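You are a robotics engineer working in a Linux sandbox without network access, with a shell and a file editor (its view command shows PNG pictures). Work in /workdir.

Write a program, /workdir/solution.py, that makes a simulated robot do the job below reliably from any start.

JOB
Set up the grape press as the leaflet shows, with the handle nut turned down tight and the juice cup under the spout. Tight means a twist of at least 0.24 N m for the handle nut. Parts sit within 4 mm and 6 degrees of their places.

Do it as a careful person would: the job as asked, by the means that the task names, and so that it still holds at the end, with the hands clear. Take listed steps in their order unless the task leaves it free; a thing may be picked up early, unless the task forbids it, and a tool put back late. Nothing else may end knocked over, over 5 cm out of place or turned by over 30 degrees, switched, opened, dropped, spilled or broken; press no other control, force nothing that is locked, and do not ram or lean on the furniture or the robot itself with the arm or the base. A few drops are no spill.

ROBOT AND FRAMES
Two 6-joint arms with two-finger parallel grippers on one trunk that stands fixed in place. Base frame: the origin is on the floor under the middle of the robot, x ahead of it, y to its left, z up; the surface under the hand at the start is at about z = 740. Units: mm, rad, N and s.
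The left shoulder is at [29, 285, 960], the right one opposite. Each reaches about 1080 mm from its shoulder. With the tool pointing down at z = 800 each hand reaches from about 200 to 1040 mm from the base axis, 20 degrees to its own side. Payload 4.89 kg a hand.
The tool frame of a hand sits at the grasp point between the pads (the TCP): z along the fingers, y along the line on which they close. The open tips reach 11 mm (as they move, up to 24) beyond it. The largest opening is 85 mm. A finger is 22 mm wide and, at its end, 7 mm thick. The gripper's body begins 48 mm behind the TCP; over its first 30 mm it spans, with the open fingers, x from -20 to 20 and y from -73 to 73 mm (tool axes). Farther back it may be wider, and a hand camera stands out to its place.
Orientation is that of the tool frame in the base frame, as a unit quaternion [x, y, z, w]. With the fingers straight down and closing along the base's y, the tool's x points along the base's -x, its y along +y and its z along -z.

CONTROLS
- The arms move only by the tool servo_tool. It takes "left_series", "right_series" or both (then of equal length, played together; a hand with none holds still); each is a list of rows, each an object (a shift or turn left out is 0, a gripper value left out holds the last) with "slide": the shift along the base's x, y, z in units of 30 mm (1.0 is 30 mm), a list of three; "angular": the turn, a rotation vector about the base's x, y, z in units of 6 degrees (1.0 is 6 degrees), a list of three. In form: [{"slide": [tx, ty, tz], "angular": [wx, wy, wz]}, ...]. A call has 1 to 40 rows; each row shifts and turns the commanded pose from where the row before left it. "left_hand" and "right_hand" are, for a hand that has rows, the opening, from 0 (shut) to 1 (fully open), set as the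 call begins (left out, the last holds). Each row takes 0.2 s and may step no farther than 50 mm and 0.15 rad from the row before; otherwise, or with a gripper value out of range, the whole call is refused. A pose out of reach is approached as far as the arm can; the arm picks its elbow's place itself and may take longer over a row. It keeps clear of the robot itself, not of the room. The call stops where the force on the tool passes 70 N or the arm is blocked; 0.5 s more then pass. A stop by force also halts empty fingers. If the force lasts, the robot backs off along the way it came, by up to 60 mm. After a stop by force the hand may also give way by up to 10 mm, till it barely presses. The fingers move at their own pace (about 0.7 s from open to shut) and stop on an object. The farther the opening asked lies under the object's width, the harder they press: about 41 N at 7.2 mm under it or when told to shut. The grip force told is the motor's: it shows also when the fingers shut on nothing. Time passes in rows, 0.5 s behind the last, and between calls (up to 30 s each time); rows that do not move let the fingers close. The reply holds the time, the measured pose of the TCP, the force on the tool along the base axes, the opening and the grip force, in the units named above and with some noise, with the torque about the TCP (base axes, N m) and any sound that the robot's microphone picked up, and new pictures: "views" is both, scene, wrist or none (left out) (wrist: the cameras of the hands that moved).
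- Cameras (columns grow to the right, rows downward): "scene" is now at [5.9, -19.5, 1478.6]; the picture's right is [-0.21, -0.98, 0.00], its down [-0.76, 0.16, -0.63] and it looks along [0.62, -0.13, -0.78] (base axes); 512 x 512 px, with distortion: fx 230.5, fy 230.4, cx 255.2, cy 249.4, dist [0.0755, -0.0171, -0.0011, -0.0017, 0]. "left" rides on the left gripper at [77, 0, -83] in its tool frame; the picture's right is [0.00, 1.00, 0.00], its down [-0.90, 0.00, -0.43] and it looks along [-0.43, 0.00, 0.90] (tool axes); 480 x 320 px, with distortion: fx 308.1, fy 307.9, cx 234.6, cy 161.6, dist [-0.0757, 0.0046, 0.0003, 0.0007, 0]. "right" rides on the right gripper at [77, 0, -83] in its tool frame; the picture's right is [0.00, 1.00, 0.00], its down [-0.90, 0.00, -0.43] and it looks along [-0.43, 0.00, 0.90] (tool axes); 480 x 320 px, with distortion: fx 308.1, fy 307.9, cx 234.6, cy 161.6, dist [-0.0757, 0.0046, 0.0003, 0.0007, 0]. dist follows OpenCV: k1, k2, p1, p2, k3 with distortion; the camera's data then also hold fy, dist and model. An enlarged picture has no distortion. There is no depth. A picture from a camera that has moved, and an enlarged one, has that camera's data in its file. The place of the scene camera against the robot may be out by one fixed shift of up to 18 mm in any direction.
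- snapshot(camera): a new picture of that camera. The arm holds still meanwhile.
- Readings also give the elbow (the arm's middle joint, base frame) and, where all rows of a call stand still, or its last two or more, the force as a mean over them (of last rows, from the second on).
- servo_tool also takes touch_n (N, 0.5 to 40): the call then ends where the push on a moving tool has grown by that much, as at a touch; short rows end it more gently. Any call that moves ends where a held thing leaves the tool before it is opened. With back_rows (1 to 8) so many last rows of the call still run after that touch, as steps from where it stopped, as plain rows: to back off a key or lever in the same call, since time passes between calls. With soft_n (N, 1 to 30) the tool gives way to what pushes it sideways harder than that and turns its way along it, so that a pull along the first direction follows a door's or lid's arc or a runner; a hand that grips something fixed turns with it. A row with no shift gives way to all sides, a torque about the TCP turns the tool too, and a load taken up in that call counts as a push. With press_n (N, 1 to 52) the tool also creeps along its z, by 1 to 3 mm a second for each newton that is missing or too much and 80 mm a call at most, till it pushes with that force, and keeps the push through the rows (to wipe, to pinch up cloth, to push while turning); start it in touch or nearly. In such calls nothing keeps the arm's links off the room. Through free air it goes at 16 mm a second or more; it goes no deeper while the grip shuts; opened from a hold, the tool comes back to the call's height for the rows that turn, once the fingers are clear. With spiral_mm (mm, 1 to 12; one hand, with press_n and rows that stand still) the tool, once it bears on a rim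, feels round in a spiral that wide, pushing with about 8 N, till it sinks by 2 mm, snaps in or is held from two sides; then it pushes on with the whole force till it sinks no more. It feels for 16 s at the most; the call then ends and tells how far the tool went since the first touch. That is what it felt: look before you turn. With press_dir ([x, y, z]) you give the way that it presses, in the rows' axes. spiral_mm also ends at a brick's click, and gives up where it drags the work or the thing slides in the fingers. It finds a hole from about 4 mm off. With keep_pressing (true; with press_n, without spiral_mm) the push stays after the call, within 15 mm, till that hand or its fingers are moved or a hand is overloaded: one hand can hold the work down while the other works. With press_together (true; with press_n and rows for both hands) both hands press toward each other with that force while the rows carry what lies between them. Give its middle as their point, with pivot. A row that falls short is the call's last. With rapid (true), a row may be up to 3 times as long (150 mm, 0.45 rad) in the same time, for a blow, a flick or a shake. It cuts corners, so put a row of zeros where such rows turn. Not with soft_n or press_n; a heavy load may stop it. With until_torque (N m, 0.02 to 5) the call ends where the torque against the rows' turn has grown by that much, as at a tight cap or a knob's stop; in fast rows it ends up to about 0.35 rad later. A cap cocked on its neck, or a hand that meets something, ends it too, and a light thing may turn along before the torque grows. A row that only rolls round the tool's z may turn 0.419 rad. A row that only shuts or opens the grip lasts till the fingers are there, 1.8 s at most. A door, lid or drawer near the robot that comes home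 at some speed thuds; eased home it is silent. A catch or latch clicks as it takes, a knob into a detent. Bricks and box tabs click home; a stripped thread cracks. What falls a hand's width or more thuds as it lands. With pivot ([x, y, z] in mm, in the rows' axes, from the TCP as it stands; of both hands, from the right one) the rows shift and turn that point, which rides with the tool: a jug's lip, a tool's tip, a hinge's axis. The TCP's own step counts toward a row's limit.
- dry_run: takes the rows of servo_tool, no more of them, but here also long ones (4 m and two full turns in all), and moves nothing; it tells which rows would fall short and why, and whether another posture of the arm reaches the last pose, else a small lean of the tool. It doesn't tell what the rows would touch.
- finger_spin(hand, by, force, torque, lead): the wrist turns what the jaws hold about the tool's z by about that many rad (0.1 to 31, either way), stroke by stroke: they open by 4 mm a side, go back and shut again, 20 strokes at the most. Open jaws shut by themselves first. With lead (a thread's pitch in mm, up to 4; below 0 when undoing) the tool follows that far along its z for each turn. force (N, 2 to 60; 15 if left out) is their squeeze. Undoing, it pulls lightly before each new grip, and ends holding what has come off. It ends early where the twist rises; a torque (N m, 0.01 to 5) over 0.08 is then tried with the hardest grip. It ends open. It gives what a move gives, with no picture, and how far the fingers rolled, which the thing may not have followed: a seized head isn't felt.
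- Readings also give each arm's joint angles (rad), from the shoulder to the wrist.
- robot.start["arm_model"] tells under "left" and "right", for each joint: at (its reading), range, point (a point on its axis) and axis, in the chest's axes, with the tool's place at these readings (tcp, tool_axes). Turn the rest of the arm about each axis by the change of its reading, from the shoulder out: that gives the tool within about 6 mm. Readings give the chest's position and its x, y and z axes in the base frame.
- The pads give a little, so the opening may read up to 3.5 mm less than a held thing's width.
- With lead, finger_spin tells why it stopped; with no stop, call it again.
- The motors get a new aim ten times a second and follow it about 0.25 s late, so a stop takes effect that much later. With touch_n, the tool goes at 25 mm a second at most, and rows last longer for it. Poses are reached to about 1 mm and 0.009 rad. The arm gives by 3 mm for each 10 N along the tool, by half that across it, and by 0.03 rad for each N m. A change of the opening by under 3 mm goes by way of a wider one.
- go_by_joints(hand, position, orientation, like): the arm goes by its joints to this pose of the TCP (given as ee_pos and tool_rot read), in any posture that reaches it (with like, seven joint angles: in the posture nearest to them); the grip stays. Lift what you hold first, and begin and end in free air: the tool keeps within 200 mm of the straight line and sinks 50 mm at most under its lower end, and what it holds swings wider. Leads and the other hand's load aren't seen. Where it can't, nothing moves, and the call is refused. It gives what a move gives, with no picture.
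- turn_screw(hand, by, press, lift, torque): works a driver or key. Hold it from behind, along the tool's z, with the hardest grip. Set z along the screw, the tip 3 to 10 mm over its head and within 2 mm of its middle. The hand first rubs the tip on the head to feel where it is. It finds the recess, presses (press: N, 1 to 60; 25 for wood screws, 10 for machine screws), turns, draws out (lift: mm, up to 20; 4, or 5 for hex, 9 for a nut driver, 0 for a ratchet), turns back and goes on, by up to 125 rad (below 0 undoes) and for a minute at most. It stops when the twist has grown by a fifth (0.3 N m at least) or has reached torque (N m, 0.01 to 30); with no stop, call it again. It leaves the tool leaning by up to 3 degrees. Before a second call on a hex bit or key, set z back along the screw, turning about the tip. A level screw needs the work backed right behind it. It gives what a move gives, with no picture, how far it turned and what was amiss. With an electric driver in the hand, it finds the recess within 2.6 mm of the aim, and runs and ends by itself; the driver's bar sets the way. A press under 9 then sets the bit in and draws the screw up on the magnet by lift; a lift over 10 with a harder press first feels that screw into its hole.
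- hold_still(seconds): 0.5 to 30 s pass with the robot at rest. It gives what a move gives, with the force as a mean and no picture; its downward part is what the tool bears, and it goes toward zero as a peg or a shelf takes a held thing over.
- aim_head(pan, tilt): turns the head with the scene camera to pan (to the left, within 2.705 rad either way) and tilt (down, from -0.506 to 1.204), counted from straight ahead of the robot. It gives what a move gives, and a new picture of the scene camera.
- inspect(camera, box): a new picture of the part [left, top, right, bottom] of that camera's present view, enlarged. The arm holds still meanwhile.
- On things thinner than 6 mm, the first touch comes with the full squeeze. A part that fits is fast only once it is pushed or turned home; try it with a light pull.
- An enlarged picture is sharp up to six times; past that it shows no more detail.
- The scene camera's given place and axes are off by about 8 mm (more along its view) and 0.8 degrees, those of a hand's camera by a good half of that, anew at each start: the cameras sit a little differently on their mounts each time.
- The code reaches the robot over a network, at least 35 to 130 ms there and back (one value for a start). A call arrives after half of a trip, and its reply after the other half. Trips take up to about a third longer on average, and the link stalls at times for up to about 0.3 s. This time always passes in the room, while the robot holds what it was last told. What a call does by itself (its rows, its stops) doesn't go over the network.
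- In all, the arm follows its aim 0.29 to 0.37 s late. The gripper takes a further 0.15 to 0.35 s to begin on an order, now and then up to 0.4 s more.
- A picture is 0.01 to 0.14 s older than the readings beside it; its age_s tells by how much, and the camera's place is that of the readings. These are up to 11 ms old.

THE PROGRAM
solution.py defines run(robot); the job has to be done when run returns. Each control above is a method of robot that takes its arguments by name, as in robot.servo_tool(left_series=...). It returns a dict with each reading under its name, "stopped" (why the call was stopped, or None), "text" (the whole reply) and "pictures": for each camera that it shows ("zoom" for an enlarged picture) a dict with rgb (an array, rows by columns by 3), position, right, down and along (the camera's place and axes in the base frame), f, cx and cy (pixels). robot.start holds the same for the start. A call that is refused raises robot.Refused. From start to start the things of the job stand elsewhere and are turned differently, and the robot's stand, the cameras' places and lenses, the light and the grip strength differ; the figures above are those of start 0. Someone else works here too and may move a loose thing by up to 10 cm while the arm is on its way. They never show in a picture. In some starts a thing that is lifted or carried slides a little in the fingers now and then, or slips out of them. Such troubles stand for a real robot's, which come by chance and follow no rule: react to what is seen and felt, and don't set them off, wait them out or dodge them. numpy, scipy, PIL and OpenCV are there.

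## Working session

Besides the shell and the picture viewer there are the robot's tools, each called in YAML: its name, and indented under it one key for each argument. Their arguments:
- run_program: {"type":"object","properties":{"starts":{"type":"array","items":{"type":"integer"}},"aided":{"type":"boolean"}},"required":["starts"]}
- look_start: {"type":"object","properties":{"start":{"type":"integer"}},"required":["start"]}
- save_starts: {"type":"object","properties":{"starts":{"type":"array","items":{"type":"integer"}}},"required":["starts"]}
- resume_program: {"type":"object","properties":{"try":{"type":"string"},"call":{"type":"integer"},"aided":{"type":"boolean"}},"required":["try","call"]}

Start 0 reads:
clock: 0.0
left_ee_pos: [532.8, 175.4, 1032.3]
left_tool_rot: [0.0, 1.0, 0.0, 0.0]
left_ft_force: [-0.5, 0.8, 0.5]
left_ft_torque: [-0.03, 0.01, 0.04]
left_width: 85.1
left_grasp_force: 0.2
left_joint angles: [0.223, 0.091, 0.0, 1.763, 1.854, 1.571, 0.223]
left_elbow: [95.6, 404.2, 1381.9]
right_ee_pos: [548.4, -272.5, 1053.4]
right_tool_rot: [0.0, 1.0, 0.0, 0.0]
right_ft_force: [-0.2, 0.3, 0.5]
right_ft_torque: [0.01, -0.02, -0.01]
right_width: 85.1
right_grasp_force: 0.0
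right_joint angles: [0.028, 0.026, 0.0, 1.775, 1.801, 1.571, 0.028]
right_elbow: [70.7, -412.6, 1384.8]
chest position: [-0.1, -0.1, 960.1]
chest axes: [[1.0, 0.0, 0.0], [0.0, 1.0, 0.0], [0.0, 0.0, 1.0]]
head pan, tilt: [-0.209, 0.89]
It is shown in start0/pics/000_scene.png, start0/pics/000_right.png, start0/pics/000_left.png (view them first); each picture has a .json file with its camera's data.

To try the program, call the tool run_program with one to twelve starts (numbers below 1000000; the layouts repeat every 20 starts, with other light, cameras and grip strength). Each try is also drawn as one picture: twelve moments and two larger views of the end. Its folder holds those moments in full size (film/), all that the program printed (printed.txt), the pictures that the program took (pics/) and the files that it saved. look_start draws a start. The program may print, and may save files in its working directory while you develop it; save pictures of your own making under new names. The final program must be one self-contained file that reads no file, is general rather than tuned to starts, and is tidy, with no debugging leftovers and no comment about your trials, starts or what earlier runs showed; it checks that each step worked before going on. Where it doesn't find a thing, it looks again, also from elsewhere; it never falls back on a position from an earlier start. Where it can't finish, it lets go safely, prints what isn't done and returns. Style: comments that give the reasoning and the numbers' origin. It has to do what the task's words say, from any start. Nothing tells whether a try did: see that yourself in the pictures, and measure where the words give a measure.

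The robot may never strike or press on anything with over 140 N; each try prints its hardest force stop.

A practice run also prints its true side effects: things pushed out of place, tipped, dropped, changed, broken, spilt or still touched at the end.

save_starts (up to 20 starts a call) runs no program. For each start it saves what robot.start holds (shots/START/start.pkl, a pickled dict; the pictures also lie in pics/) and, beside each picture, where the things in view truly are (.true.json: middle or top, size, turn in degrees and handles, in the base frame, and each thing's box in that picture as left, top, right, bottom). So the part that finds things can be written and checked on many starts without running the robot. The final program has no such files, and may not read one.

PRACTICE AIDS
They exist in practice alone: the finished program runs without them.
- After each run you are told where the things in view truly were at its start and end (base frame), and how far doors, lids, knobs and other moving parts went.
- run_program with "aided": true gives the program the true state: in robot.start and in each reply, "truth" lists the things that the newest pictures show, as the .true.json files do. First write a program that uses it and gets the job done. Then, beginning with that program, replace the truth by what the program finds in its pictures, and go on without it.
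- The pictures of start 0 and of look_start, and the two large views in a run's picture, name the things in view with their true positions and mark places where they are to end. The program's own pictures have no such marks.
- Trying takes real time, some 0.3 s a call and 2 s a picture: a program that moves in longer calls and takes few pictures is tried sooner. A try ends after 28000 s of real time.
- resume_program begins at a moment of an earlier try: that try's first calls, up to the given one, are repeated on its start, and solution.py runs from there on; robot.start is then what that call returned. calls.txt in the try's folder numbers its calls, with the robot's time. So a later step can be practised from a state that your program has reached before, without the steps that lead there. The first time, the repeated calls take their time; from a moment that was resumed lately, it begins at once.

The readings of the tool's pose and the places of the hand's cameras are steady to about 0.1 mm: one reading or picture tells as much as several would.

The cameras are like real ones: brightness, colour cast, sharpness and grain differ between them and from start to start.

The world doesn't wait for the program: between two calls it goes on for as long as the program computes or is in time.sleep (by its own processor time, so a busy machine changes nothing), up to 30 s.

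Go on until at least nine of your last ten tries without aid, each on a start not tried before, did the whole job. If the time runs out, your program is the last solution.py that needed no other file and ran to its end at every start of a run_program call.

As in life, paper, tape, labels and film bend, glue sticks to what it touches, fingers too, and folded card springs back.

```bash
cd /workdir; ls -laR . | head -50; cat start0/pics/*.json; nproc; python3 -V; pip list 2>/dev/null
```

```text
.:
total 16
drwxr-xr-x  4 agent agent 4096 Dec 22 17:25 .
drwxr-xr-x 22 root  root  4096 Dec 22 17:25 ..
drwxr-xr-x  2 agent agent 4096 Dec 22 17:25 pics
drwxr-xr-x  3 agent agent 4096 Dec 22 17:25 start0

./pics:
total 8
drwxr-xr-x 2 agent agent 4096 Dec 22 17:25 .
drwxr-xr-x 4 agent agent 4096 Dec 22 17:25 ..

./start0:
total 12
drwxr-xr-x 3 agent agent 4096 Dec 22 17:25 .
drwxr-xr-x 4 agent agent 4096 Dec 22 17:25 ..
drwxr-xr-x 2 agent agent 4096 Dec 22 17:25 pics

./start0/pics:
total 776
drwxr-xr-x 2 agent agent   4096 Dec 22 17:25 .
drwxr-xr-x 3 agent agent   4096 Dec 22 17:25 ..
-rw-r--r-- 1 agent agent    269 Jan  1  1970 000_left.json
-rw-r--r-- 1 agent agent 217110 Jan  1  1970 000_left.png
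-rw-r--r-- 1 agent agent    270 Jan  1  1970 000_right.json
-rw-r--r-- 1 agent agent 208011 Jan  1  1970 000_right.png
-rw-r--r-- 1 agent agent    275 Jan  1  1970 000_scene.json
-rw-r--r-- 1 agent agent 342227 Jan  1  1970 000_scene.png
{"position": [455.8, 175.0, 1115.3], "right": [-0.0006, 1.0, -0.0003], "down": [0.9031, 0.0006, 0.4294], "along": [0.4294, 0.0, -0.9031], "f": 308.1, "cx": 234.6, "cy": 161.6, "fy": 307.9, "dist": [-0.0757, 0.0046, 0.0003, 0.0007, 0], "model": "radial", "age_s": 0.032}{"position": [472.6, -272.3, 1137.1], "right": [-0.0011, 1.0, 0.0001], "down": [0.903, 0.0008, 0.4296], "along": [0.4296, 0.0006, -0.903], "f": 308.1, "cx": 234.6, "cy": 161.6, "fy": 307.9, "dist": [-0.0757, 0.0046, 0.0003, 0.0007, 0], "model": "radial", "age_s": 0.041}{"position": [5.9, -19.5, 1478.6], "right": [-0.2074, -0.9783, 0.0], "down": [-0.7606, 0.1612, -0.6289], "along": [0.6152, -0.1304, -0.7775], "f": 230.5, "cx": 255.2, "cy": 249.4, "fy": 230.4, "dist": [0.0755, -0.0171, -0.0011, -0.0017, 0], "model": "radial", "age_s": 0.032}2
Python 3.13.15
```

View /workdir/start0/pics/000_scene.png

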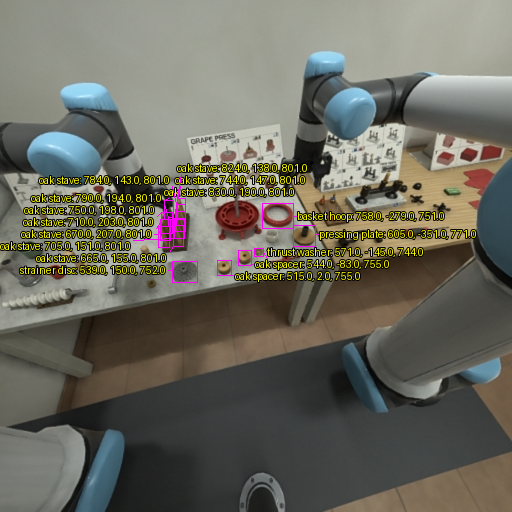

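View /workdir/start0/pics/000_right.png

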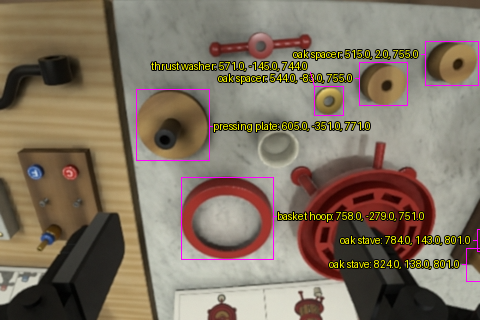

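View /workdir/start0/pics/000_left.png

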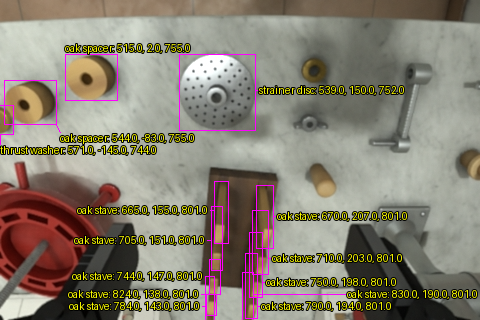

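save_starts:
  starts: [0,1,2,3,4,5,6,7,8,9,10,11,12,13,14,15,16,17,18,19]

```text
shots/0: start.pkl, pics/000_scene.true.json, pics/000_right.true.json, pics/000_left.true.json
shots/1: start.pkl, pics/000_scene.true.json, pics/000_right.true.json, pics/000_left.true.json
shots/2: start.pkl, pics/000_scene.true.json, pics/000_right.true.json, pics/000_left.true.json
shots/3: start.pkl, pics/000_scene.true.json, pics/000_right.true.json, pics/000_left.true.json
shots/4: start.pkl, pics/000_scene.true.json, pics/000_right.true.json, pics/000_left.true.json
shots/5: start.pkl, pics/000_scene.true.json, pics/000_right.true.json, pics/000_left.true.json
shots/6: start.pkl, pics/000_scene.true.json, pics/000_right.true.json, pics/000_left.true.json
shots/7: start.pkl, pics/000_scene.true.json, pics/000_right.true.json, pics/000_left.true.json
shots/8: start.pkl, pics/000_scene.true.json, pics/000_right.true.json, pics/000_left.true.json
shots/9: start.pkl, pics/000_scene.true.json, pics/000_right.true.json, pics/000_left.true.json
shots/10: start.pkl, pics/000_scene.true.json, pics/000_right.true.json, pics/000_left.true.json
shots/11: start.pkl, pics/000_scene.true.json, pics/000_right.true.json, pics/000_left.true.json
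shots/12: start.pkl, pics/000_scene.true.json, pics/000_right.true.json, pics/000_left.true.json
shots/13: start.pkl, pics/000_scene.true.json, pics/000_right.true.json, pics/000_left.true.json
shots/14: start.pkl, pics/000_scene.true.json, pics/000_right.true.json, pics/000_left.true.json
shots/15: start.pkl, pics/000_scene.true.json, pics/000_right.true.json, pics/000_left.true.json
shots/16: start.pkl, pics/000_scene.true.json, pics/000_right.true.json, pics/000_left.true.json
shots/17: start.pkl, pics/000_scene.true.json, pics/000_right.true.json, pics/000_left.true.json
shots/18: start.pkl, pics/000_scene.true.json, pics/000_right.true.json, pics/000_left.true.json
shots/19: start.pkl, pics/000_scene.true.json, pics/000_right.true.json, pics/000_left.true.json
```

```bash
cd /workdir; ls -la shots/0 shots/0/pics; cat shots/0/pics/000_scene.true.json; python3 -c "
import pickle
s=pickle.load(open('shots/0/start.pkl','rb'))
for k,v in s.items():
    if k!='pictures': print(k, v)
print({k:list(v.keys()) for k,v in s['pictures'].items()})
import numpy, scipy, cv2, PIL; print(numpy.__version__, scipy.__version__, cv2.__version__)
"; free -g
```

```text
shots/0:
total 1688
drwxr-xr-x  3 agent agent    4096 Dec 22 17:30 .
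drwxr-xr-x 22 agent agent    4096 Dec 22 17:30 ..
drwxr-xr-x  2 agent agent    4096 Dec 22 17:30 pics
-rw-r--r--  1 agent agent 1713059 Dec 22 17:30 start.pkl

shots/0/pics:
total 760
drwxr-xr-x 2 agent agent   4096 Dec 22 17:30 .
drwxr-xr-x 3 agent agent   4096 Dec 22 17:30 ..
-rw-r--r-- 1 agent agent    269 Jan  1  1970 000_left.json
-rw-r--r-- 1 agent agent 200558 Jan  1  1970 000_left.png
-rw-r--r-- 1 agent agent   2673 Jan  1  1970 000_left.true.json
-rw-r--r-- 1 agent agent    270 Jan  1  1970 000_right.json
-rw-r--r-- 1 agent agent 203075 Jan  1  1970 000_right.png
-rw-r--r-- 1 agent agent   2473 Jan  1  1970 000_right.true.json
-rw-r--r-- 1 agent agent    275 Jan  1  1970 000_scene.json
-rw-r--r-- 1 agent agent 337477 Jan  1  1970 000_scene.png
-rw-r--r-- 1 agent agent   2739 Jan  1  1970 000_scene.true.json
{"time_s": 0.0, "things": [{"name": "strainer disc", "centre": [539.0, 150.0, 752.0], "size": [94.0, 94.0, 24.0], "yaw": 64.0, "tilt": 0, "foot_top_z": [740.0, 764.0], "box": [172, 261, 197, 282]}, {"name": "pressing plate", "centre": [605.0, -351.0, 771.0], "size": [94.0, 94.0, 62.0], "yaw": 125.0, "tilt": 0, "foot_top_z": [740.0, 802.0], "box": [293, 225, 315, 246]}, {"name": "oak spacer", "centre": [515.0, 2.0, 755.0], "size": [48.0, 48.0, 30.0], "yaw": -73.0, "tilt": 0, "foot_top_z": [740.0, 770.0], "box": [217, 260, 231, 275]}, {"name": "oak spacer", "centre": [544.0, -83.0, 755.0], "size": [48.0, 48.0, 30.0], "yaw": 8.0, "tilt": 0, "foot_top_z": [740.0, 770.0], "box": [238, 250, 251, 265]}, {"name": "thrust washer", "centre": [571.0, -145.0, 744.0], "size": [36.0, 36.0, 8.0], "yaw": 97.0, "tilt": 0, "foot_top_z": [740.0, 748.0], "box": [254, 248, 263, 256]}, {"name": "oak stave", "centre": [670.0, 207.0, 801.0], "size": [26.0, 10.0, 110.0], "yaw": 174.0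, "tilt": 0, "foot_top_z": [746.0, 856.0], "box": [158, 226, 169, 247]}, {"name": "oak stave", "centre": [710.0, 203.0, 801.0], "size": [26.0, 10.0, 110.0], "yaw": 174.0, "tilt": 0, "foot_top_z": [746.0, 856.0], "box": [160, 219, 170, 240]}, {"name": "oak stave", "centre": [750.0, 198.0, 801.0], "size": [26.0, 10.0, 110.0], "yaw": 174.0, "tilt": 0, "foot_top_z": [746.0, 856.0], "box": [161, 212, 172, 233]}, {"name": "oak stave", "centre": [790.0, 194.0, 801.0], "size": [26.0, 10.0, 110.0], "yaw": 174.0, "tilt": 0, "foot_top_z": [746.0, 856.0], "box": [168, 217, 173, 226]}, {"name": "oak stave", "centre": [830.0, 190.0, 801.0], "size": [26.0, 10.0, 110.0], "yaw": 174.0, "tilt": 0, "foot_top_z": [746.0, 856.0], "box": [164, 200, 173, 219]}, {"name": "oak stave", "centre": [665.0, 155.0, 801.0], "size": [26.0, 10.0, 110.0], "yaw": 174.0, "tilt": 0, "foot_top_z": [746.0, 856.0], "box": [173, 225, 183, 246]}, {"name": "oak stave", "centre": [705.0, 151.0, 801.0], "size": [26.0, 10.0, 110.0], "yaw": 174.0, "tilt": 0, "foot_top_z": [746.0, 856.0], "box": [174, 218, 184, 238]}, {"name": "oak stave", "centre": [744.0, 147.0, 801.0], "size": [26.0, 10.0, 110.0], "yaw": 174.0, "tilt": 0, "foot_top_z": [746.0, 856.0], "box": [175, 211, 185, 231]}, {"name": "oak stave", "centre": [784.0, 143.0, 801.0], "size": [26.0, 10.0, 110.0], "yaw": 174.0, "tilt": 0, "foot_top_z": [746.0, 856.0], "box": [176, 204, 185, 225]}, {"name": "oak stave", "centre": [824.0, 138.0, 801.0], "size": [26.0, 10.0, 110.0], "yaw": 174.0, "tilt": 0, "foot_top_z": [746.0, 856.0], "box": [177, 198, 185, 219]}, {"name": "basket hoop", "centre": [758.0, -279.0, 751.0], "size": [144.0, 144.0, 23.0], "yaw": 90.0, "tilt": 0, "foot_top_z": [740.0, 763.0], "box": [262, 203, 293, 228]}]}stopped None
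text clock: 0.0
left_ee_pos: [532.8, 175.4, 1032.3]
left_tool_rot: [0.0, 1.0, 0.0, 0.0]
left_ft_force: [-0.5, 0.8, 0.5]
left_ft_torque: [-0.03, 0.01, 0.04]
left_width: 85.1
left_grasp_force: 0.2
left_joint angles: [0.223, 0.091, 0.0, 1.763, 1.854, 1.571, 0.223]
left_elbow: [95.6, 404.2, 1381.9]
right_ee_pos: [548.4, -272.5, 1053.4]
right_tool_rot: [0.0, 1.0, 0.0, 0.0]
right_ft_force: [-0.2, 0.3, 0.5]
right_ft_torque: [0.01, -0.02, -0.01]
right_width: 85.1
right_grasp_force: 0.0
right_joint angles: [0.028, 0.026, 0.0, 1.775, 1.801, 1.571, 0.028]
right_elbow: [70.7, -412.6, 1384.8]
chest position: [-0.1, -0.1, 960.1]
chest axes: [[1.0, 0.0, 0.0], [0.0, 1.0, 0.0], [0.0, 0.0, 1.0]]
head pan, tilt: [-0.209, 0.89]
clock 0.0
left_ee_pos [532.8, 175.4, 1032.3]
left_tool_rot [0.0, 1.0, 0.0, 0.0]
left_ft_force [-0.5, 0.8, 0.5]
left_ft_torque [-0.03, 0.01, 0.04]
left_width 85.1
left_grasp_force 0.2
left_joint angles [0.223, 0.091, 0.0, 1.763, 1.854, 1.571, 0.223]
left_elbow [95.6, 404.2, 1381.9]
right_ee_pos [548.4, -272.5, 1053.4]
right_tool_rot [0.0, 1.0, 0.0, 0.0]
right_ft_force [-0.2, 0.3, 0.5]
right_ft_torque [0.01, -0.02, -0.01]
right_width 85.1
right_grasp_force 0.0
right_joint angles [0.028, 0.026, 0.0, 1.775, 1.801, 1.571, 0.028]
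right_elbow [70.7, -412.6, 1384.8]
chest position [-0.1, -0.1, 960.1]
chest axes [[1.0, 0.0, 0.0], [0.0, 1.0, 0.0], [0.0, 0.0, 1.0]]
head pan, tilt [-0.209, 0.89]
arm_model {'left': {'at': [0.22323, 0.09023, 0.0, 1.76243, 1.85267, 1.5708, 0.22323], 'range': [[-2.96706, 2.96706], [-1.65806, 1.95477], [0.0, 0.0], [0.03491, 2.86234], [-1.15192, 4.76475], [-2.96706, 2.96706], [-3.05433, 3.05433]], 'point': [[60.0, 420.0, 0.0], [29.5, 285.4, 0.0], [29.5, 285.4, 0.0], [95.8, 404.7, 423.3], [463.0, 321.4, 314.2], [434.9, 197.5, 314.2], [532.4, 175.4, 214.2]], 'axis': [[0.0, 0.0, -1.0], [0.2213, 0.9752, 0.0], [0.0, 0.0, 0.0], [0.2213, 0.9752, 0.0], [-0.2213, -0.9752, 0.0], [0.9752, -0.2213, 0.0], [0.0, 0.0001, 1.0]], 'slides': [False, False, False, False, False, False, False], 'tcp': [532.4, 175.4, 72.2], 'tool_axes': [[-1.0, 0.0, 0.0], [0.0, 1.0, -0.0001], [0.0, -0.0001, -1.0]]}, 'right': {'at': [0.02723, 0.02548, 0.0, 1.77552, 1.80118, 1.5708, 0.02723], 'range': [[-2.96706, 2.96706], [-1.65806, 1.95477], [0.0, 0.0], [0.03491, 2.86234], [-1.15192, 4.76475], [-2.96706, 2.96706], [-3.05433, 3.05433]], 'point': [[60.0, -420.0, 0.0], [56.2, -282.1, 0.0], [56.2, -282.1, 0.0], [70.6, -412.7, 424.9], [452.2, -402.3, 335.4], [448.7, -275.3, 335.4], [548.7, -272.6, 235.4]], 'axis': [[0.0, 0.0, 1.0], [-0.0273, 0.9996, 0.0], [0.0, 0.0, 0.0], [-0.0273, 0.9996, 0.0], [0.0273, -0.9996, 0.0], [-0.9996, -0.0273, 0.0], [0.0, 0.0, -1.0]], 'slides': [False, False, False, False, False, False, False], 'tcp': [548.7, -272.6, 93.3], 'tool_axes': [[-1.0, -0.0001, 0.0], [-0.0001, 1.0, 0.0], [0.0, 0.0, -1.0]]}}
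{'scene': ['position', 'right', 'down', 'along', 'f', 'cx', 'cy', 'fy', 'dist', 'model', 'age_s', 'rgb'], 'right': ['position', 'right', 'down', 'along', 'f', 'cx', 'cy', 'fy', 'dist', 'model', 'age_s', 'rgb'], 'left': ['position', 'right', 'down', 'along', 'f', 'cx', 'cy', 'fy', 'dist', 'model', 'age_s', 'rgb']}
2.3.5 1.16.1 4.12.0
               total        used        free      shared  buff/cache   available
Mem:               3           0           3           0           0           3
Swap:              0           0           0
```

```bash
cd /workdir; mkdir -p tmp; python3 -c "
import cv2, numpy as np
for g in range(4):
    ims=[]
    for s in range(5*g,5*g+5):
        a=cv2.imread(f'shots/{s}/pics/000_scene.png')[100:340,80:430]
        a=cv2.resize(a,None,fx=320/240,fy=320/240,interpolation=cv2.INTER_CUBIC)
        l=cv2.imread(f'shots/{s}/pics/000_left.png')[::-1,::-1]; r=cv2.imread(f'shots/{s}/pics/000_right.png')[::-1,::-1]
        im=np.hstack([a,l,r]).copy(); cv2.putText(im,str(s),(5,25),0,1,(0,0,255),2)
        ims.append(im)
    cv2.imwrite(f'tmp/g{g}.png',np.vstack(ims))
"
```

```text
(no output)
```

View /workdir/tmp/g0.png

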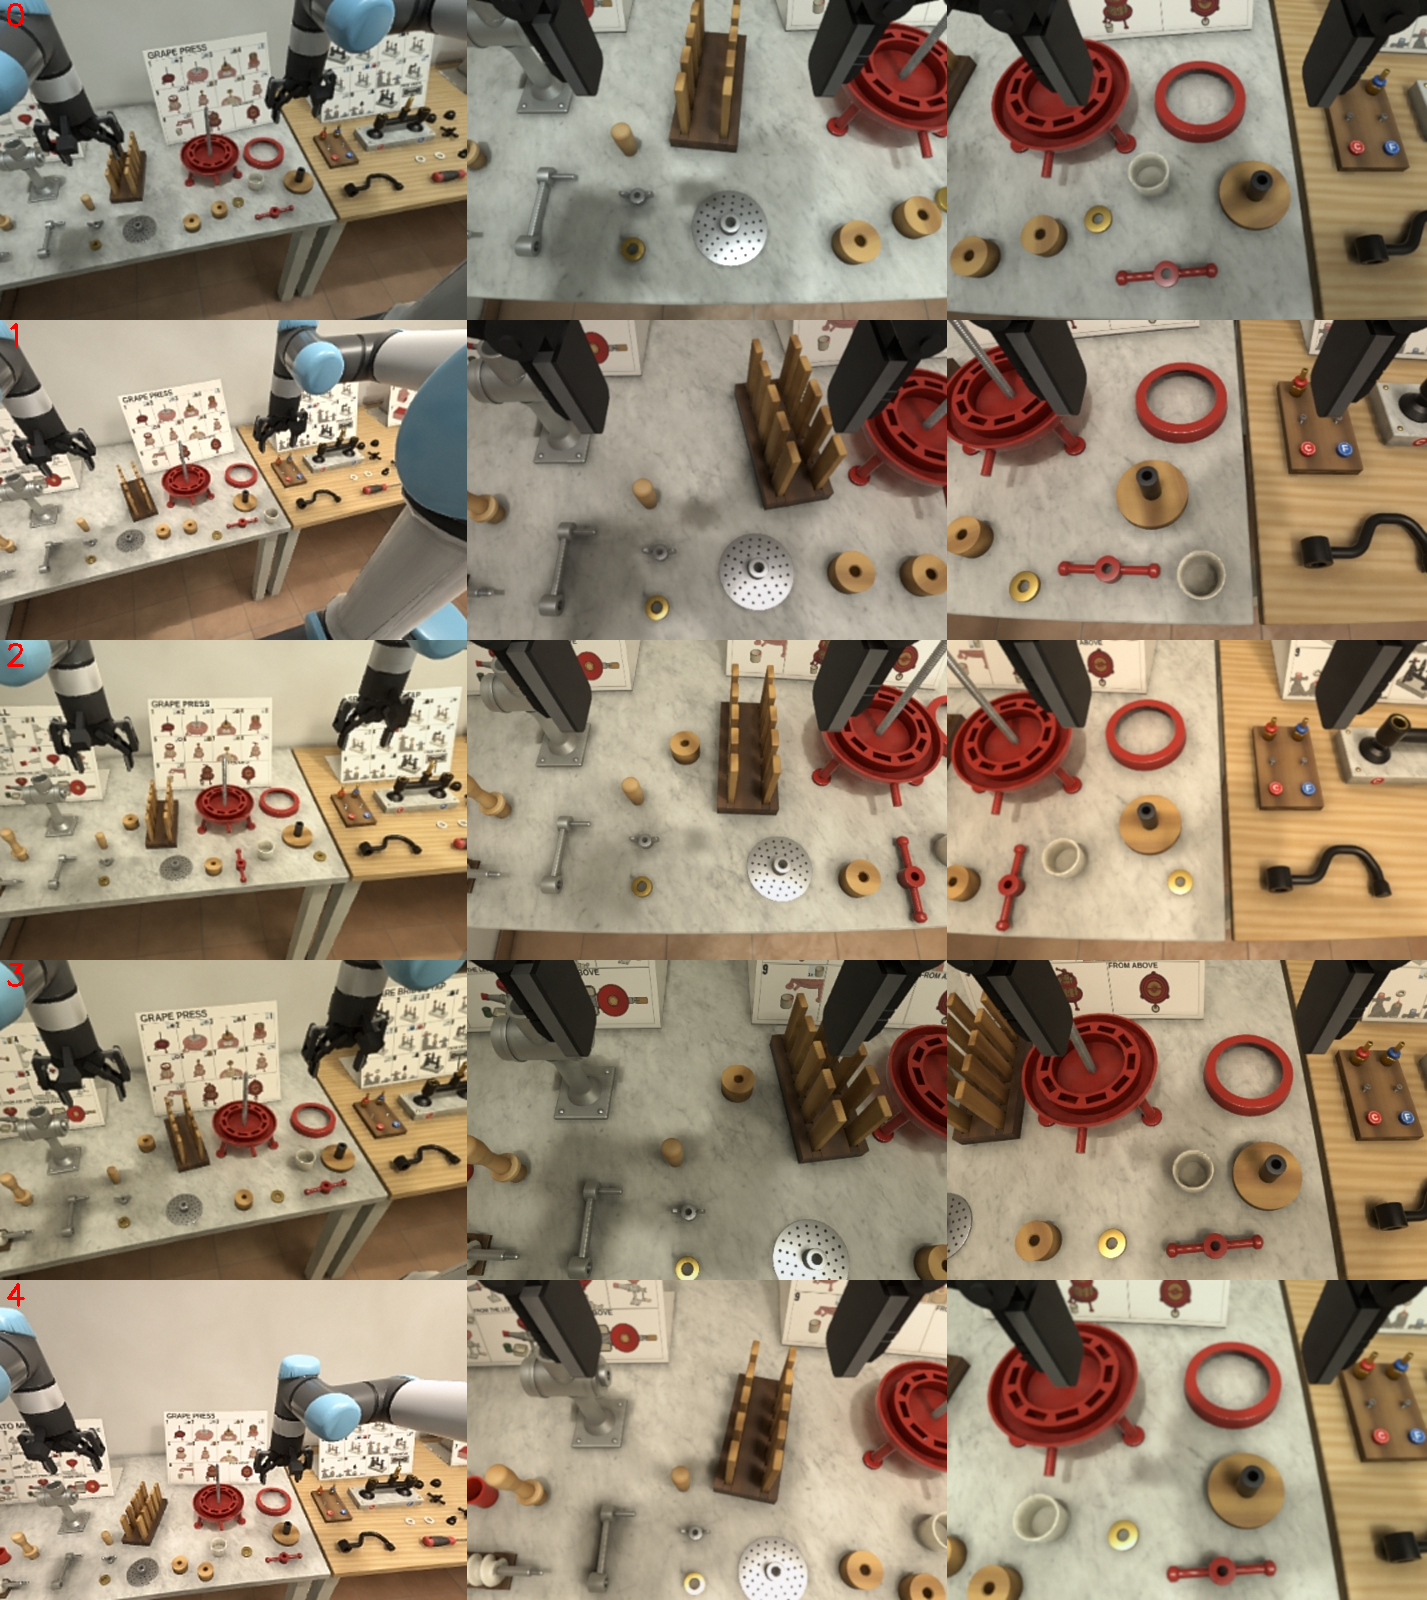

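View /workdir/tmp/g1.png

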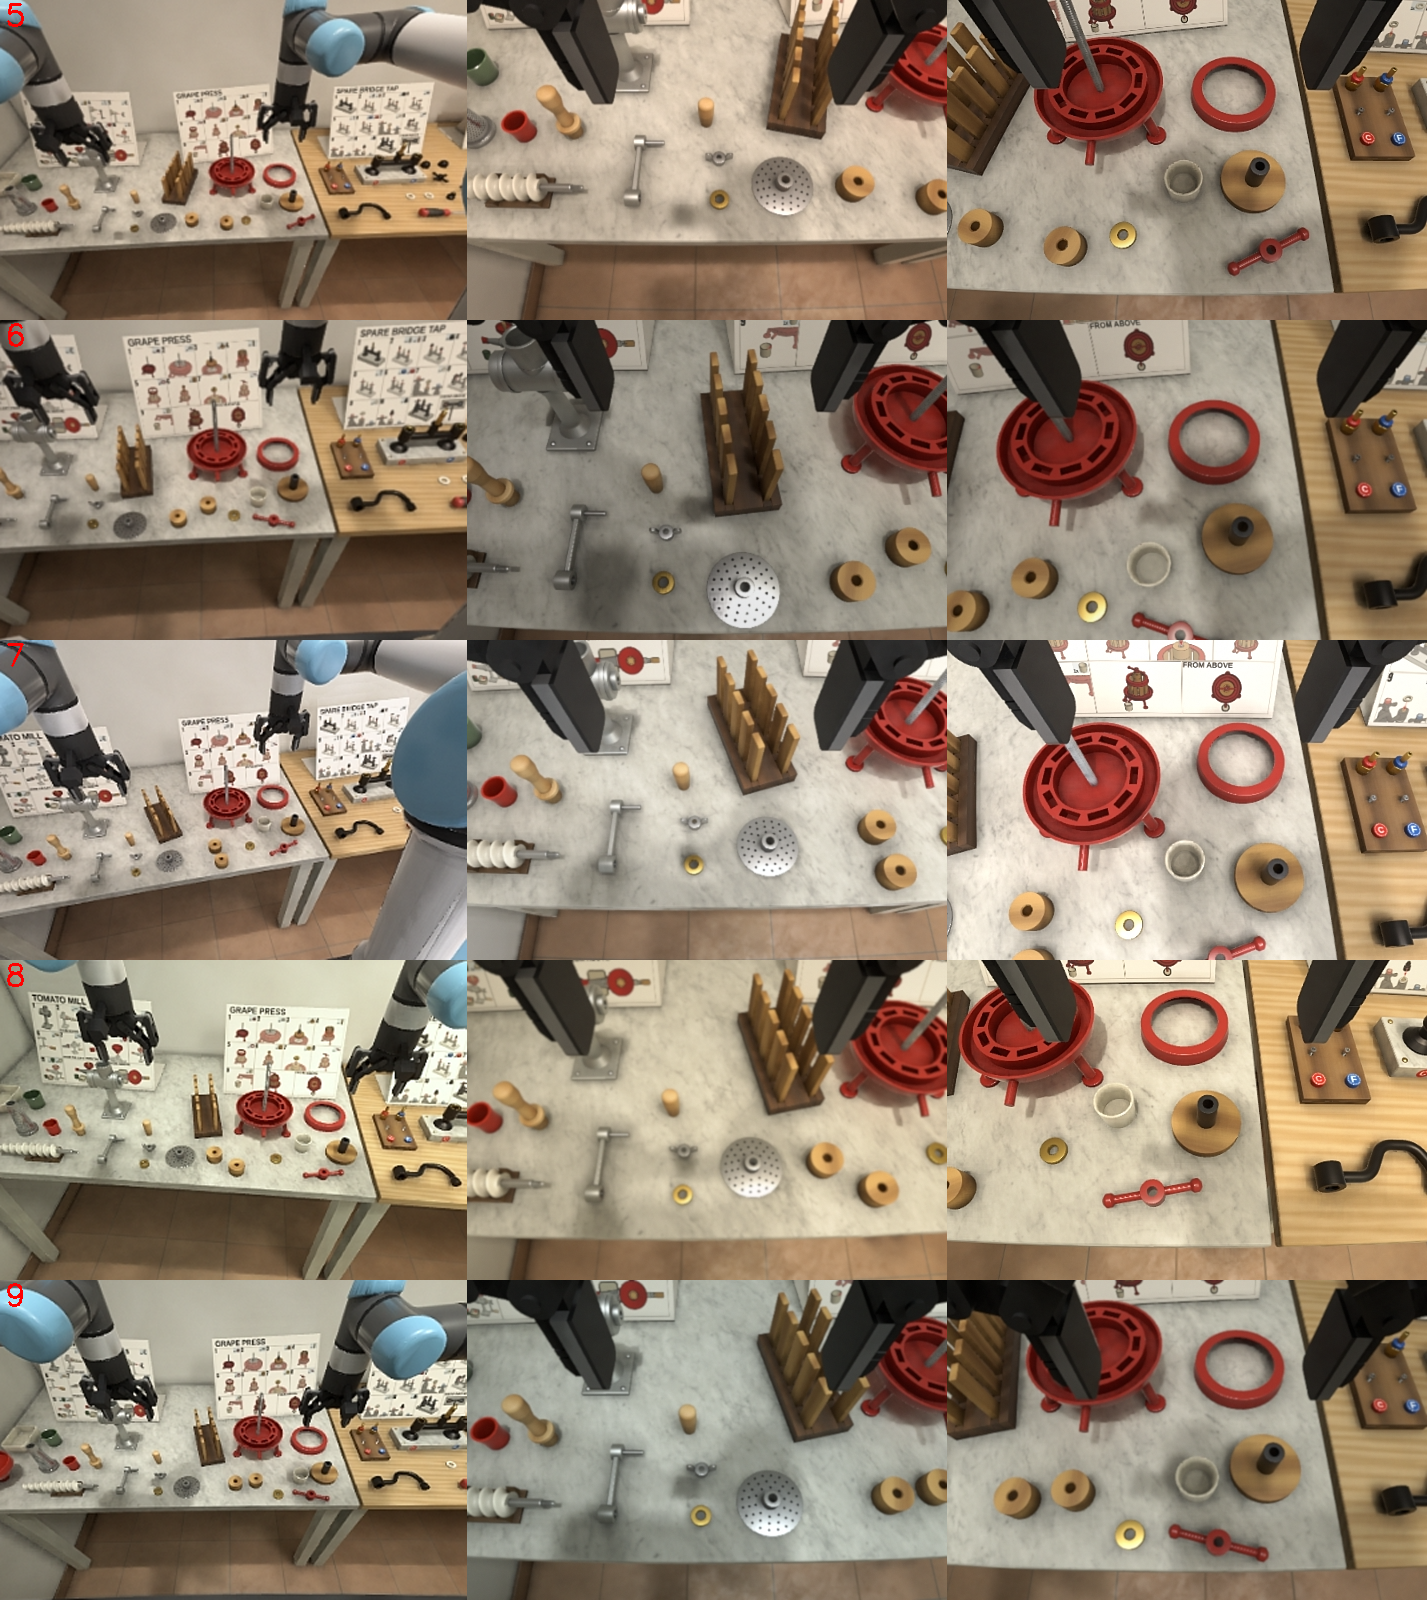

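View /workdir/tmp/g2.png

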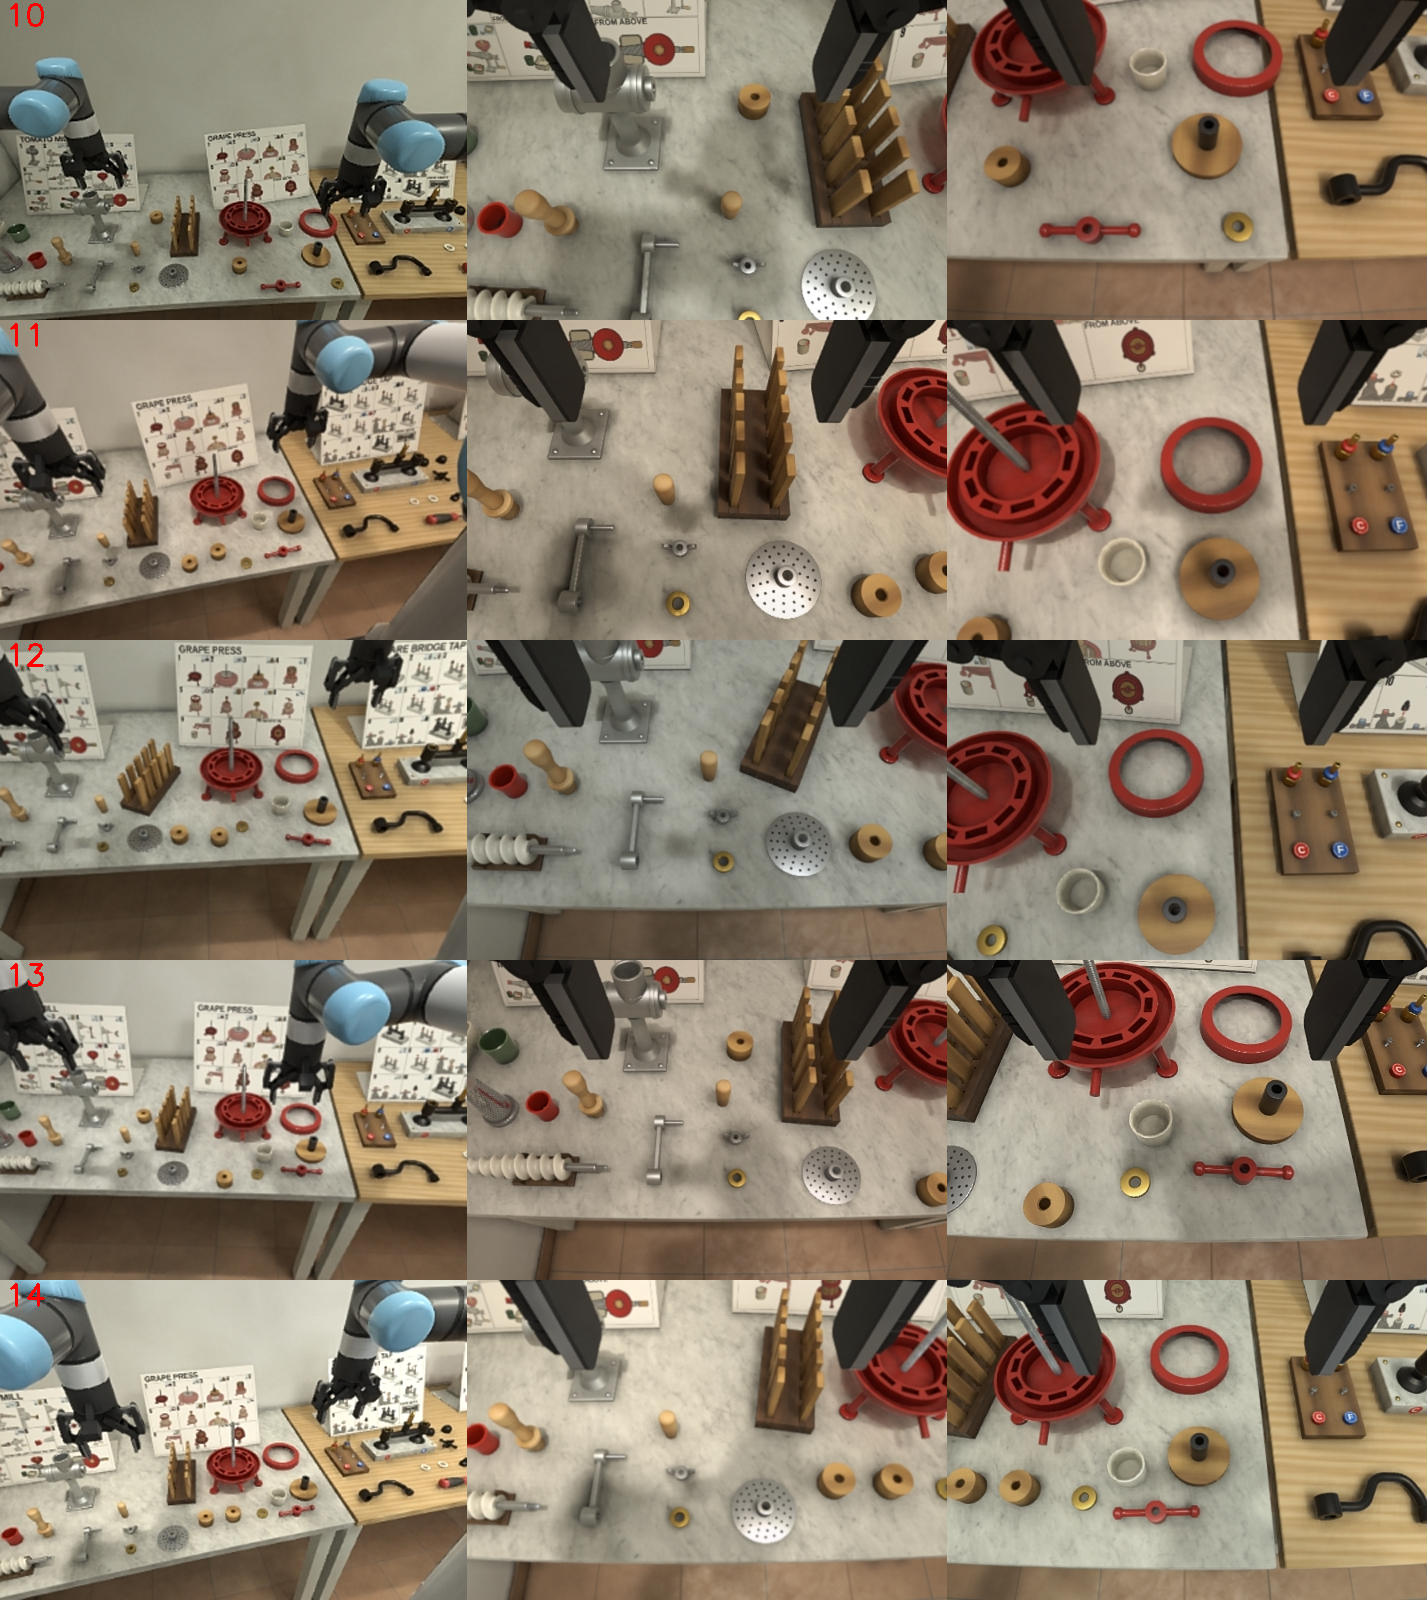

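View /workdir/tmp/g3.png

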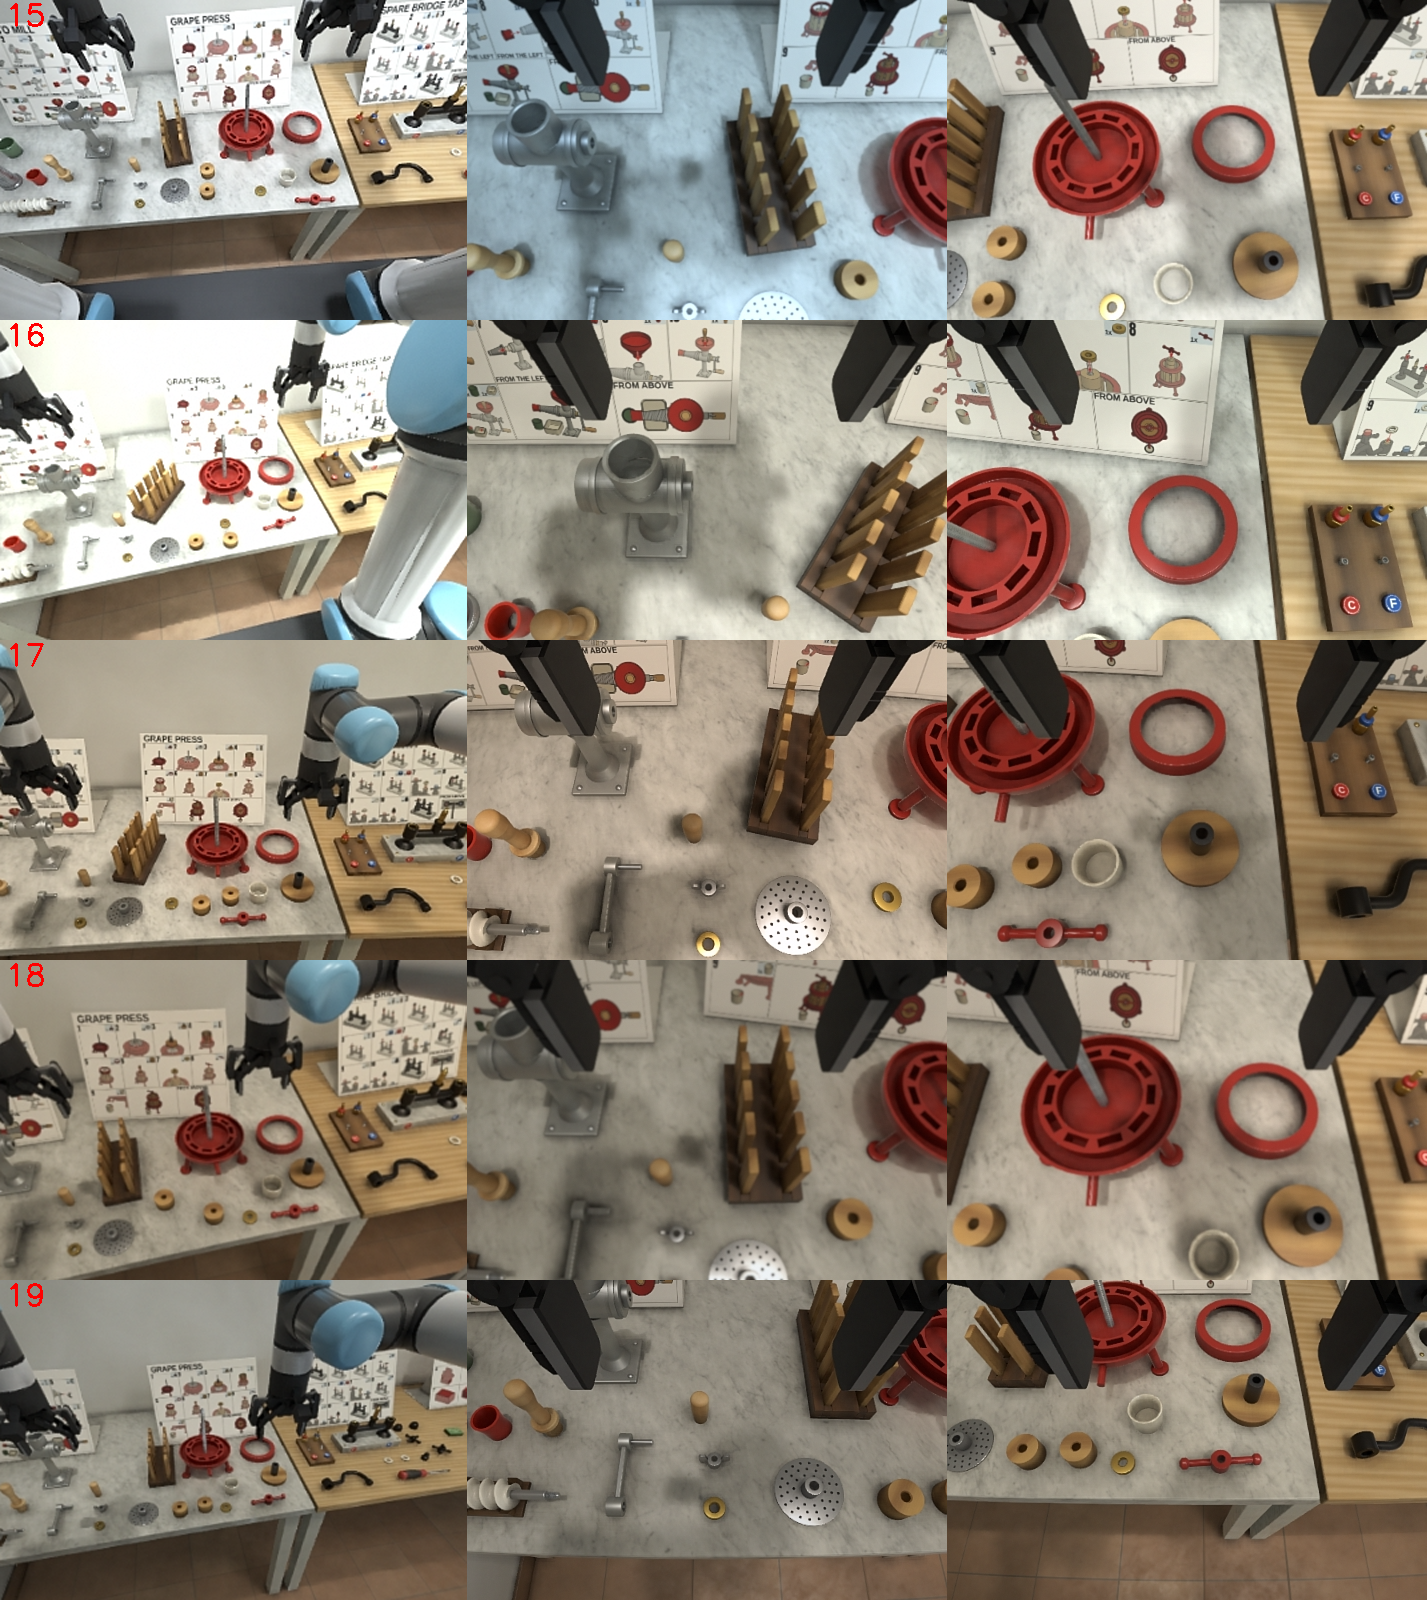

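```bash
cd /workdir; python3 -c "
import json,pickle
for s in range(20):
    T={}
    for c in ['scene','left','right']:
        for t in json.load(open(f'shots/{s}/pics/000_{c}.true.json'))['things']:
            T[(t['name'],tuple(t['centre']))]=t
    st=pickle.load(open(f'shots/{s}/start.pkl','rb'))
    if s==0:
        for t in T.values():
            if t['name']!='oak stave': print(t)
    n=[t for t in T.values() if t['name']=='oak stave']
    import numpy as np
    print(s,'chest',st['chest position'],'staves',len(n),np.mean([t['centre'] for t in n],0).round(),n[0]['yaw'],' '.join(f\"{t['name'].split()[-1]}({t['centre'][0]:.0f},{t['centre'][1]:.0f})\" for t in T.values() if t['name']!='oak stave'), set(tuple(t['size']) for t in T.values()).__len__())
"
cat > solution.py <<'E'
import numpy as np
def run(robot):
    r=robot.aim_head(pan=-0.0,tilt=0.6)
    p=r['pictures']['scene']
    print(r['text'])
    def proj(p,P):
        d=np.array(P)-p['position']; z=d@p['along']
        return p['cx']+p['f']*(d@p['right'])/z, p['cy']+p['f']*(d@p['down'])/z
    u,v=proj(p,[960,-130,880])
    r=robot.inspect(camera='scene',box=[int(u-50),int(v-50),int(u+50),int(v+50)])
    print(r['text']); print({k:(v if k!='rgb' else v.shape) for k,v in r['pictures']['zoom'].items()})
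    # right hand: move in front of leaflet and tilt
    rows=[{'slide':[0.1,0.5,0.2],'angular':[0,0,0]}]*10
    r=robot.servo_tool(right_series=rows,views='wrist')
    print(r['text'])
    rows=[{'slide':[0.3,0,0],'angular':[0,-0.8,0]}]*10
    r=robot.servo_tool(right_series=rows,views='both')
    print(r['text'])
    for b in ([120,0,360,160],[120,100,360,260]):
        r=robot.inspect(camera='right',box=b)
        print(r['text']); print({k:(v if k!='rgb' else v.shape) for k,v in r['pictures']['zoom'].items()})
E
```

```text
{'name': 'strainer disc', 'centre': [539.0, 150.0, 752.0], 'size': [94.0, 94.0, 24.0], 'yaw': 64.0, 'tilt': 0, 'foot_top_z': [740.0, 764.0]}
{'name': 'pressing plate', 'centre': [605.0, -351.0, 771.0], 'size': [94.0, 94.0, 62.0], 'yaw': 125.0, 'tilt': 0, 'foot_top_z': [740.0, 802.0], 'box': [136, 89, 209, 160]}
{'name': 'oak spacer', 'centre': [515.0, 2.0, 755.0], 'size': [48.0, 48.0, 30.0], 'yaw': -73.0, 'tilt': 0, 'foot_top_z': [740.0, 770.0], 'box': [425, 41, 478, 85]}
{'name': 'oak spacer', 'centre': [544.0, -83.0, 755.0], 'size': [48.0, 48.0, 30.0], 'yaw': 8.0, 'tilt': 0, 'foot_top_z': [740.0, 770.0], 'box': [359, 62, 407, 105]}
{'name': 'thrust washer', 'centre': [571.0, -145.0, 744.0], 'size': [36.0, 36.0, 8.0], 'yaw': 97.0, 'tilt': 0, 'foot_top_z': [740.0, 748.0], 'box': [314, 86, 343, 115]}
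{'name': 'basket hoop', 'centre': [758.0, -279.0, 751.0], 'size': [144.0, 144.0, 23.0], 'yaw': 90.0, 'tilt': 0, 'foot_top_z': [740.0, 763.0], 'box': [181, 177, 273, 259]}
0 chest [-0.1, -0.1, 960.1] staves 10 [747. 173. 801.] 174.0 disc(539,150) plate(605,-351) spacer(515,2) spacer(544,-83) washer(571,-145) hoop(758,-279) 6
1 chest [0.2, -0.0, 959.9] staves 10 [791. 102. 801.] -170.0 disc(604,145) plate(658,-289) spacer(597,33) spacer(591,-61) washer(536,-143) hoop(812,-323) 6
2 chest [-0.1, -0.1, 959.9] staves 10 [821. 111. 801.] 178.0 disc(637,72) plate(714,-305) spacer(832,212) spacer(617,-34) washer(628,-352) hoop(884,-286) 6
3 chest [-0.0, 0.0, 960.2] staves 10 [695. -16. 801.] -174.0 disc(469,17) plate(540,-433) spacer(707,98) spacer(454,-136) washer(454,-228) hoop(706,-421) 6
4 chest [0.2, -0.1, 960.0] staves 10 [675. 224. 801.] 167.0 disc(474,211) plate(555,-265) spacer(473,97) spacer(441,19) washer(502,-117) hoop(715,-259) 6
5 chest [-0.1, 0.1, 960.1] staves 10 [822. 171. 801.] 168.0 disc(634,219) plate(705,-265) spacer(629,115) spacer(608,-10) washer(626,-82) hoop(863,-245) 6
6 chest [0.1, 0.0, 960.0] staves 10 [706. 266. 801.] -173.0 disc(503,263) plate(607,-216) spacer(509,126) spacer(551,41) washer(520,-33) hoop(759,-190) 6
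7 chest [0.0, -0.0, 960.1] staves 10 [786. 123. 801.] -163.0 disc(590,104) plate(659,-381) spacer(611,-64) spacer(542,-77) washer(598,-193) hoop(845,-355) 6
8 chest [0.1, -0.2, 959.9] staves 10 [846. 158. 801.] -168.0 disc(653,214) plate(708,-287) spacer(656,108) spacer(611,36) washer(668,-84) hoop(879,-256) 6
9 chest [-0.2, 0.1, 960.1] staves 10 [730. 102. 801.] -167.0 disc(530,169) plate(579,-322) spacer(544,-74) spacer(533,-2) washer(492,-149) hoop(746,-298) 6
10 chest [0.1, -0.2, 960.1] staves 10 [775. 125. 801.] -180.0 disc(598,152) plate(648,-320) spacer(865,245) spacer(614,-58) washer(538,-355) hoop(804,-371) 6
11 chest [-0.1, -0.1, 959.9] staves 10 [667. 168. 801.] 178.0 disc(489,137) plate(561,-323) spacer(464,32) spacer(488,-59) washer(438,-138) hoop(715,-317) 6
12 chest [0.1, -0.0, 960.0] staves 10 [776. 204. 801.] 155.0 disc(587,209) plate(645,-289) spacer(581,113) spacer(567,5) washer(609,-60) hoop(846,-255) 6
13 chest [-0.0, -0.0, 960.0] staves 10 [804. 231. 801.] 175.0 disc(616,216) plate(714,-206) spacer(854,352) spacer(585,59) washer(616,-37) hoop(865,-189) 6
14 chest [0.1, -0.0, 960.0] staves 10 [800. -10. 801.] 171.0 disc(571,46) plate(661,-409) spacer(608,-61) spacer(606,-148) washer(596,-242) hoop(848,-394) 6
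15 chest [0.1, 0.0, 959.9] staves 10 [650. 157. 801.] -173.0 disc(453,158) plate(477,-335) spacer(430,53) spacer(510,50) washer(423,-116) hoop(679,-301) 6
16 chest [0.2, 0.1, 960.0] staves 10 [677. 104. 801.] 144.0 disc(464,103) plate(563,-356) spacer(460,2) spacer(442,-107) washer(518,-105) hoop(720,-353) 6
17 chest [-0.0, -0.2, 960.0] staves 10 [792. 247. 801.] 167.0 disc(594,261) plate(647,-215) spacer(619,-23) spacer(591,56) washer(611,139) hoop(822,-183) 6
18 chest [-0.0, 0.0, 959.9] staves 10 [616. 158. 801.] -179.0 disc(423,180) plate(494,-327) spacer(490,54) spacer(423,-60) washer(400,-145) hoop(649,-299) 6
19 chest [0.1, -0.1, 959.9] staves 10 [846.  73. 801.] 179.0 disc(634,138) plate(715,-323) spacer(617,23) spacer(620,-58) washer(605,-124) hoop(871,-302) 6
```

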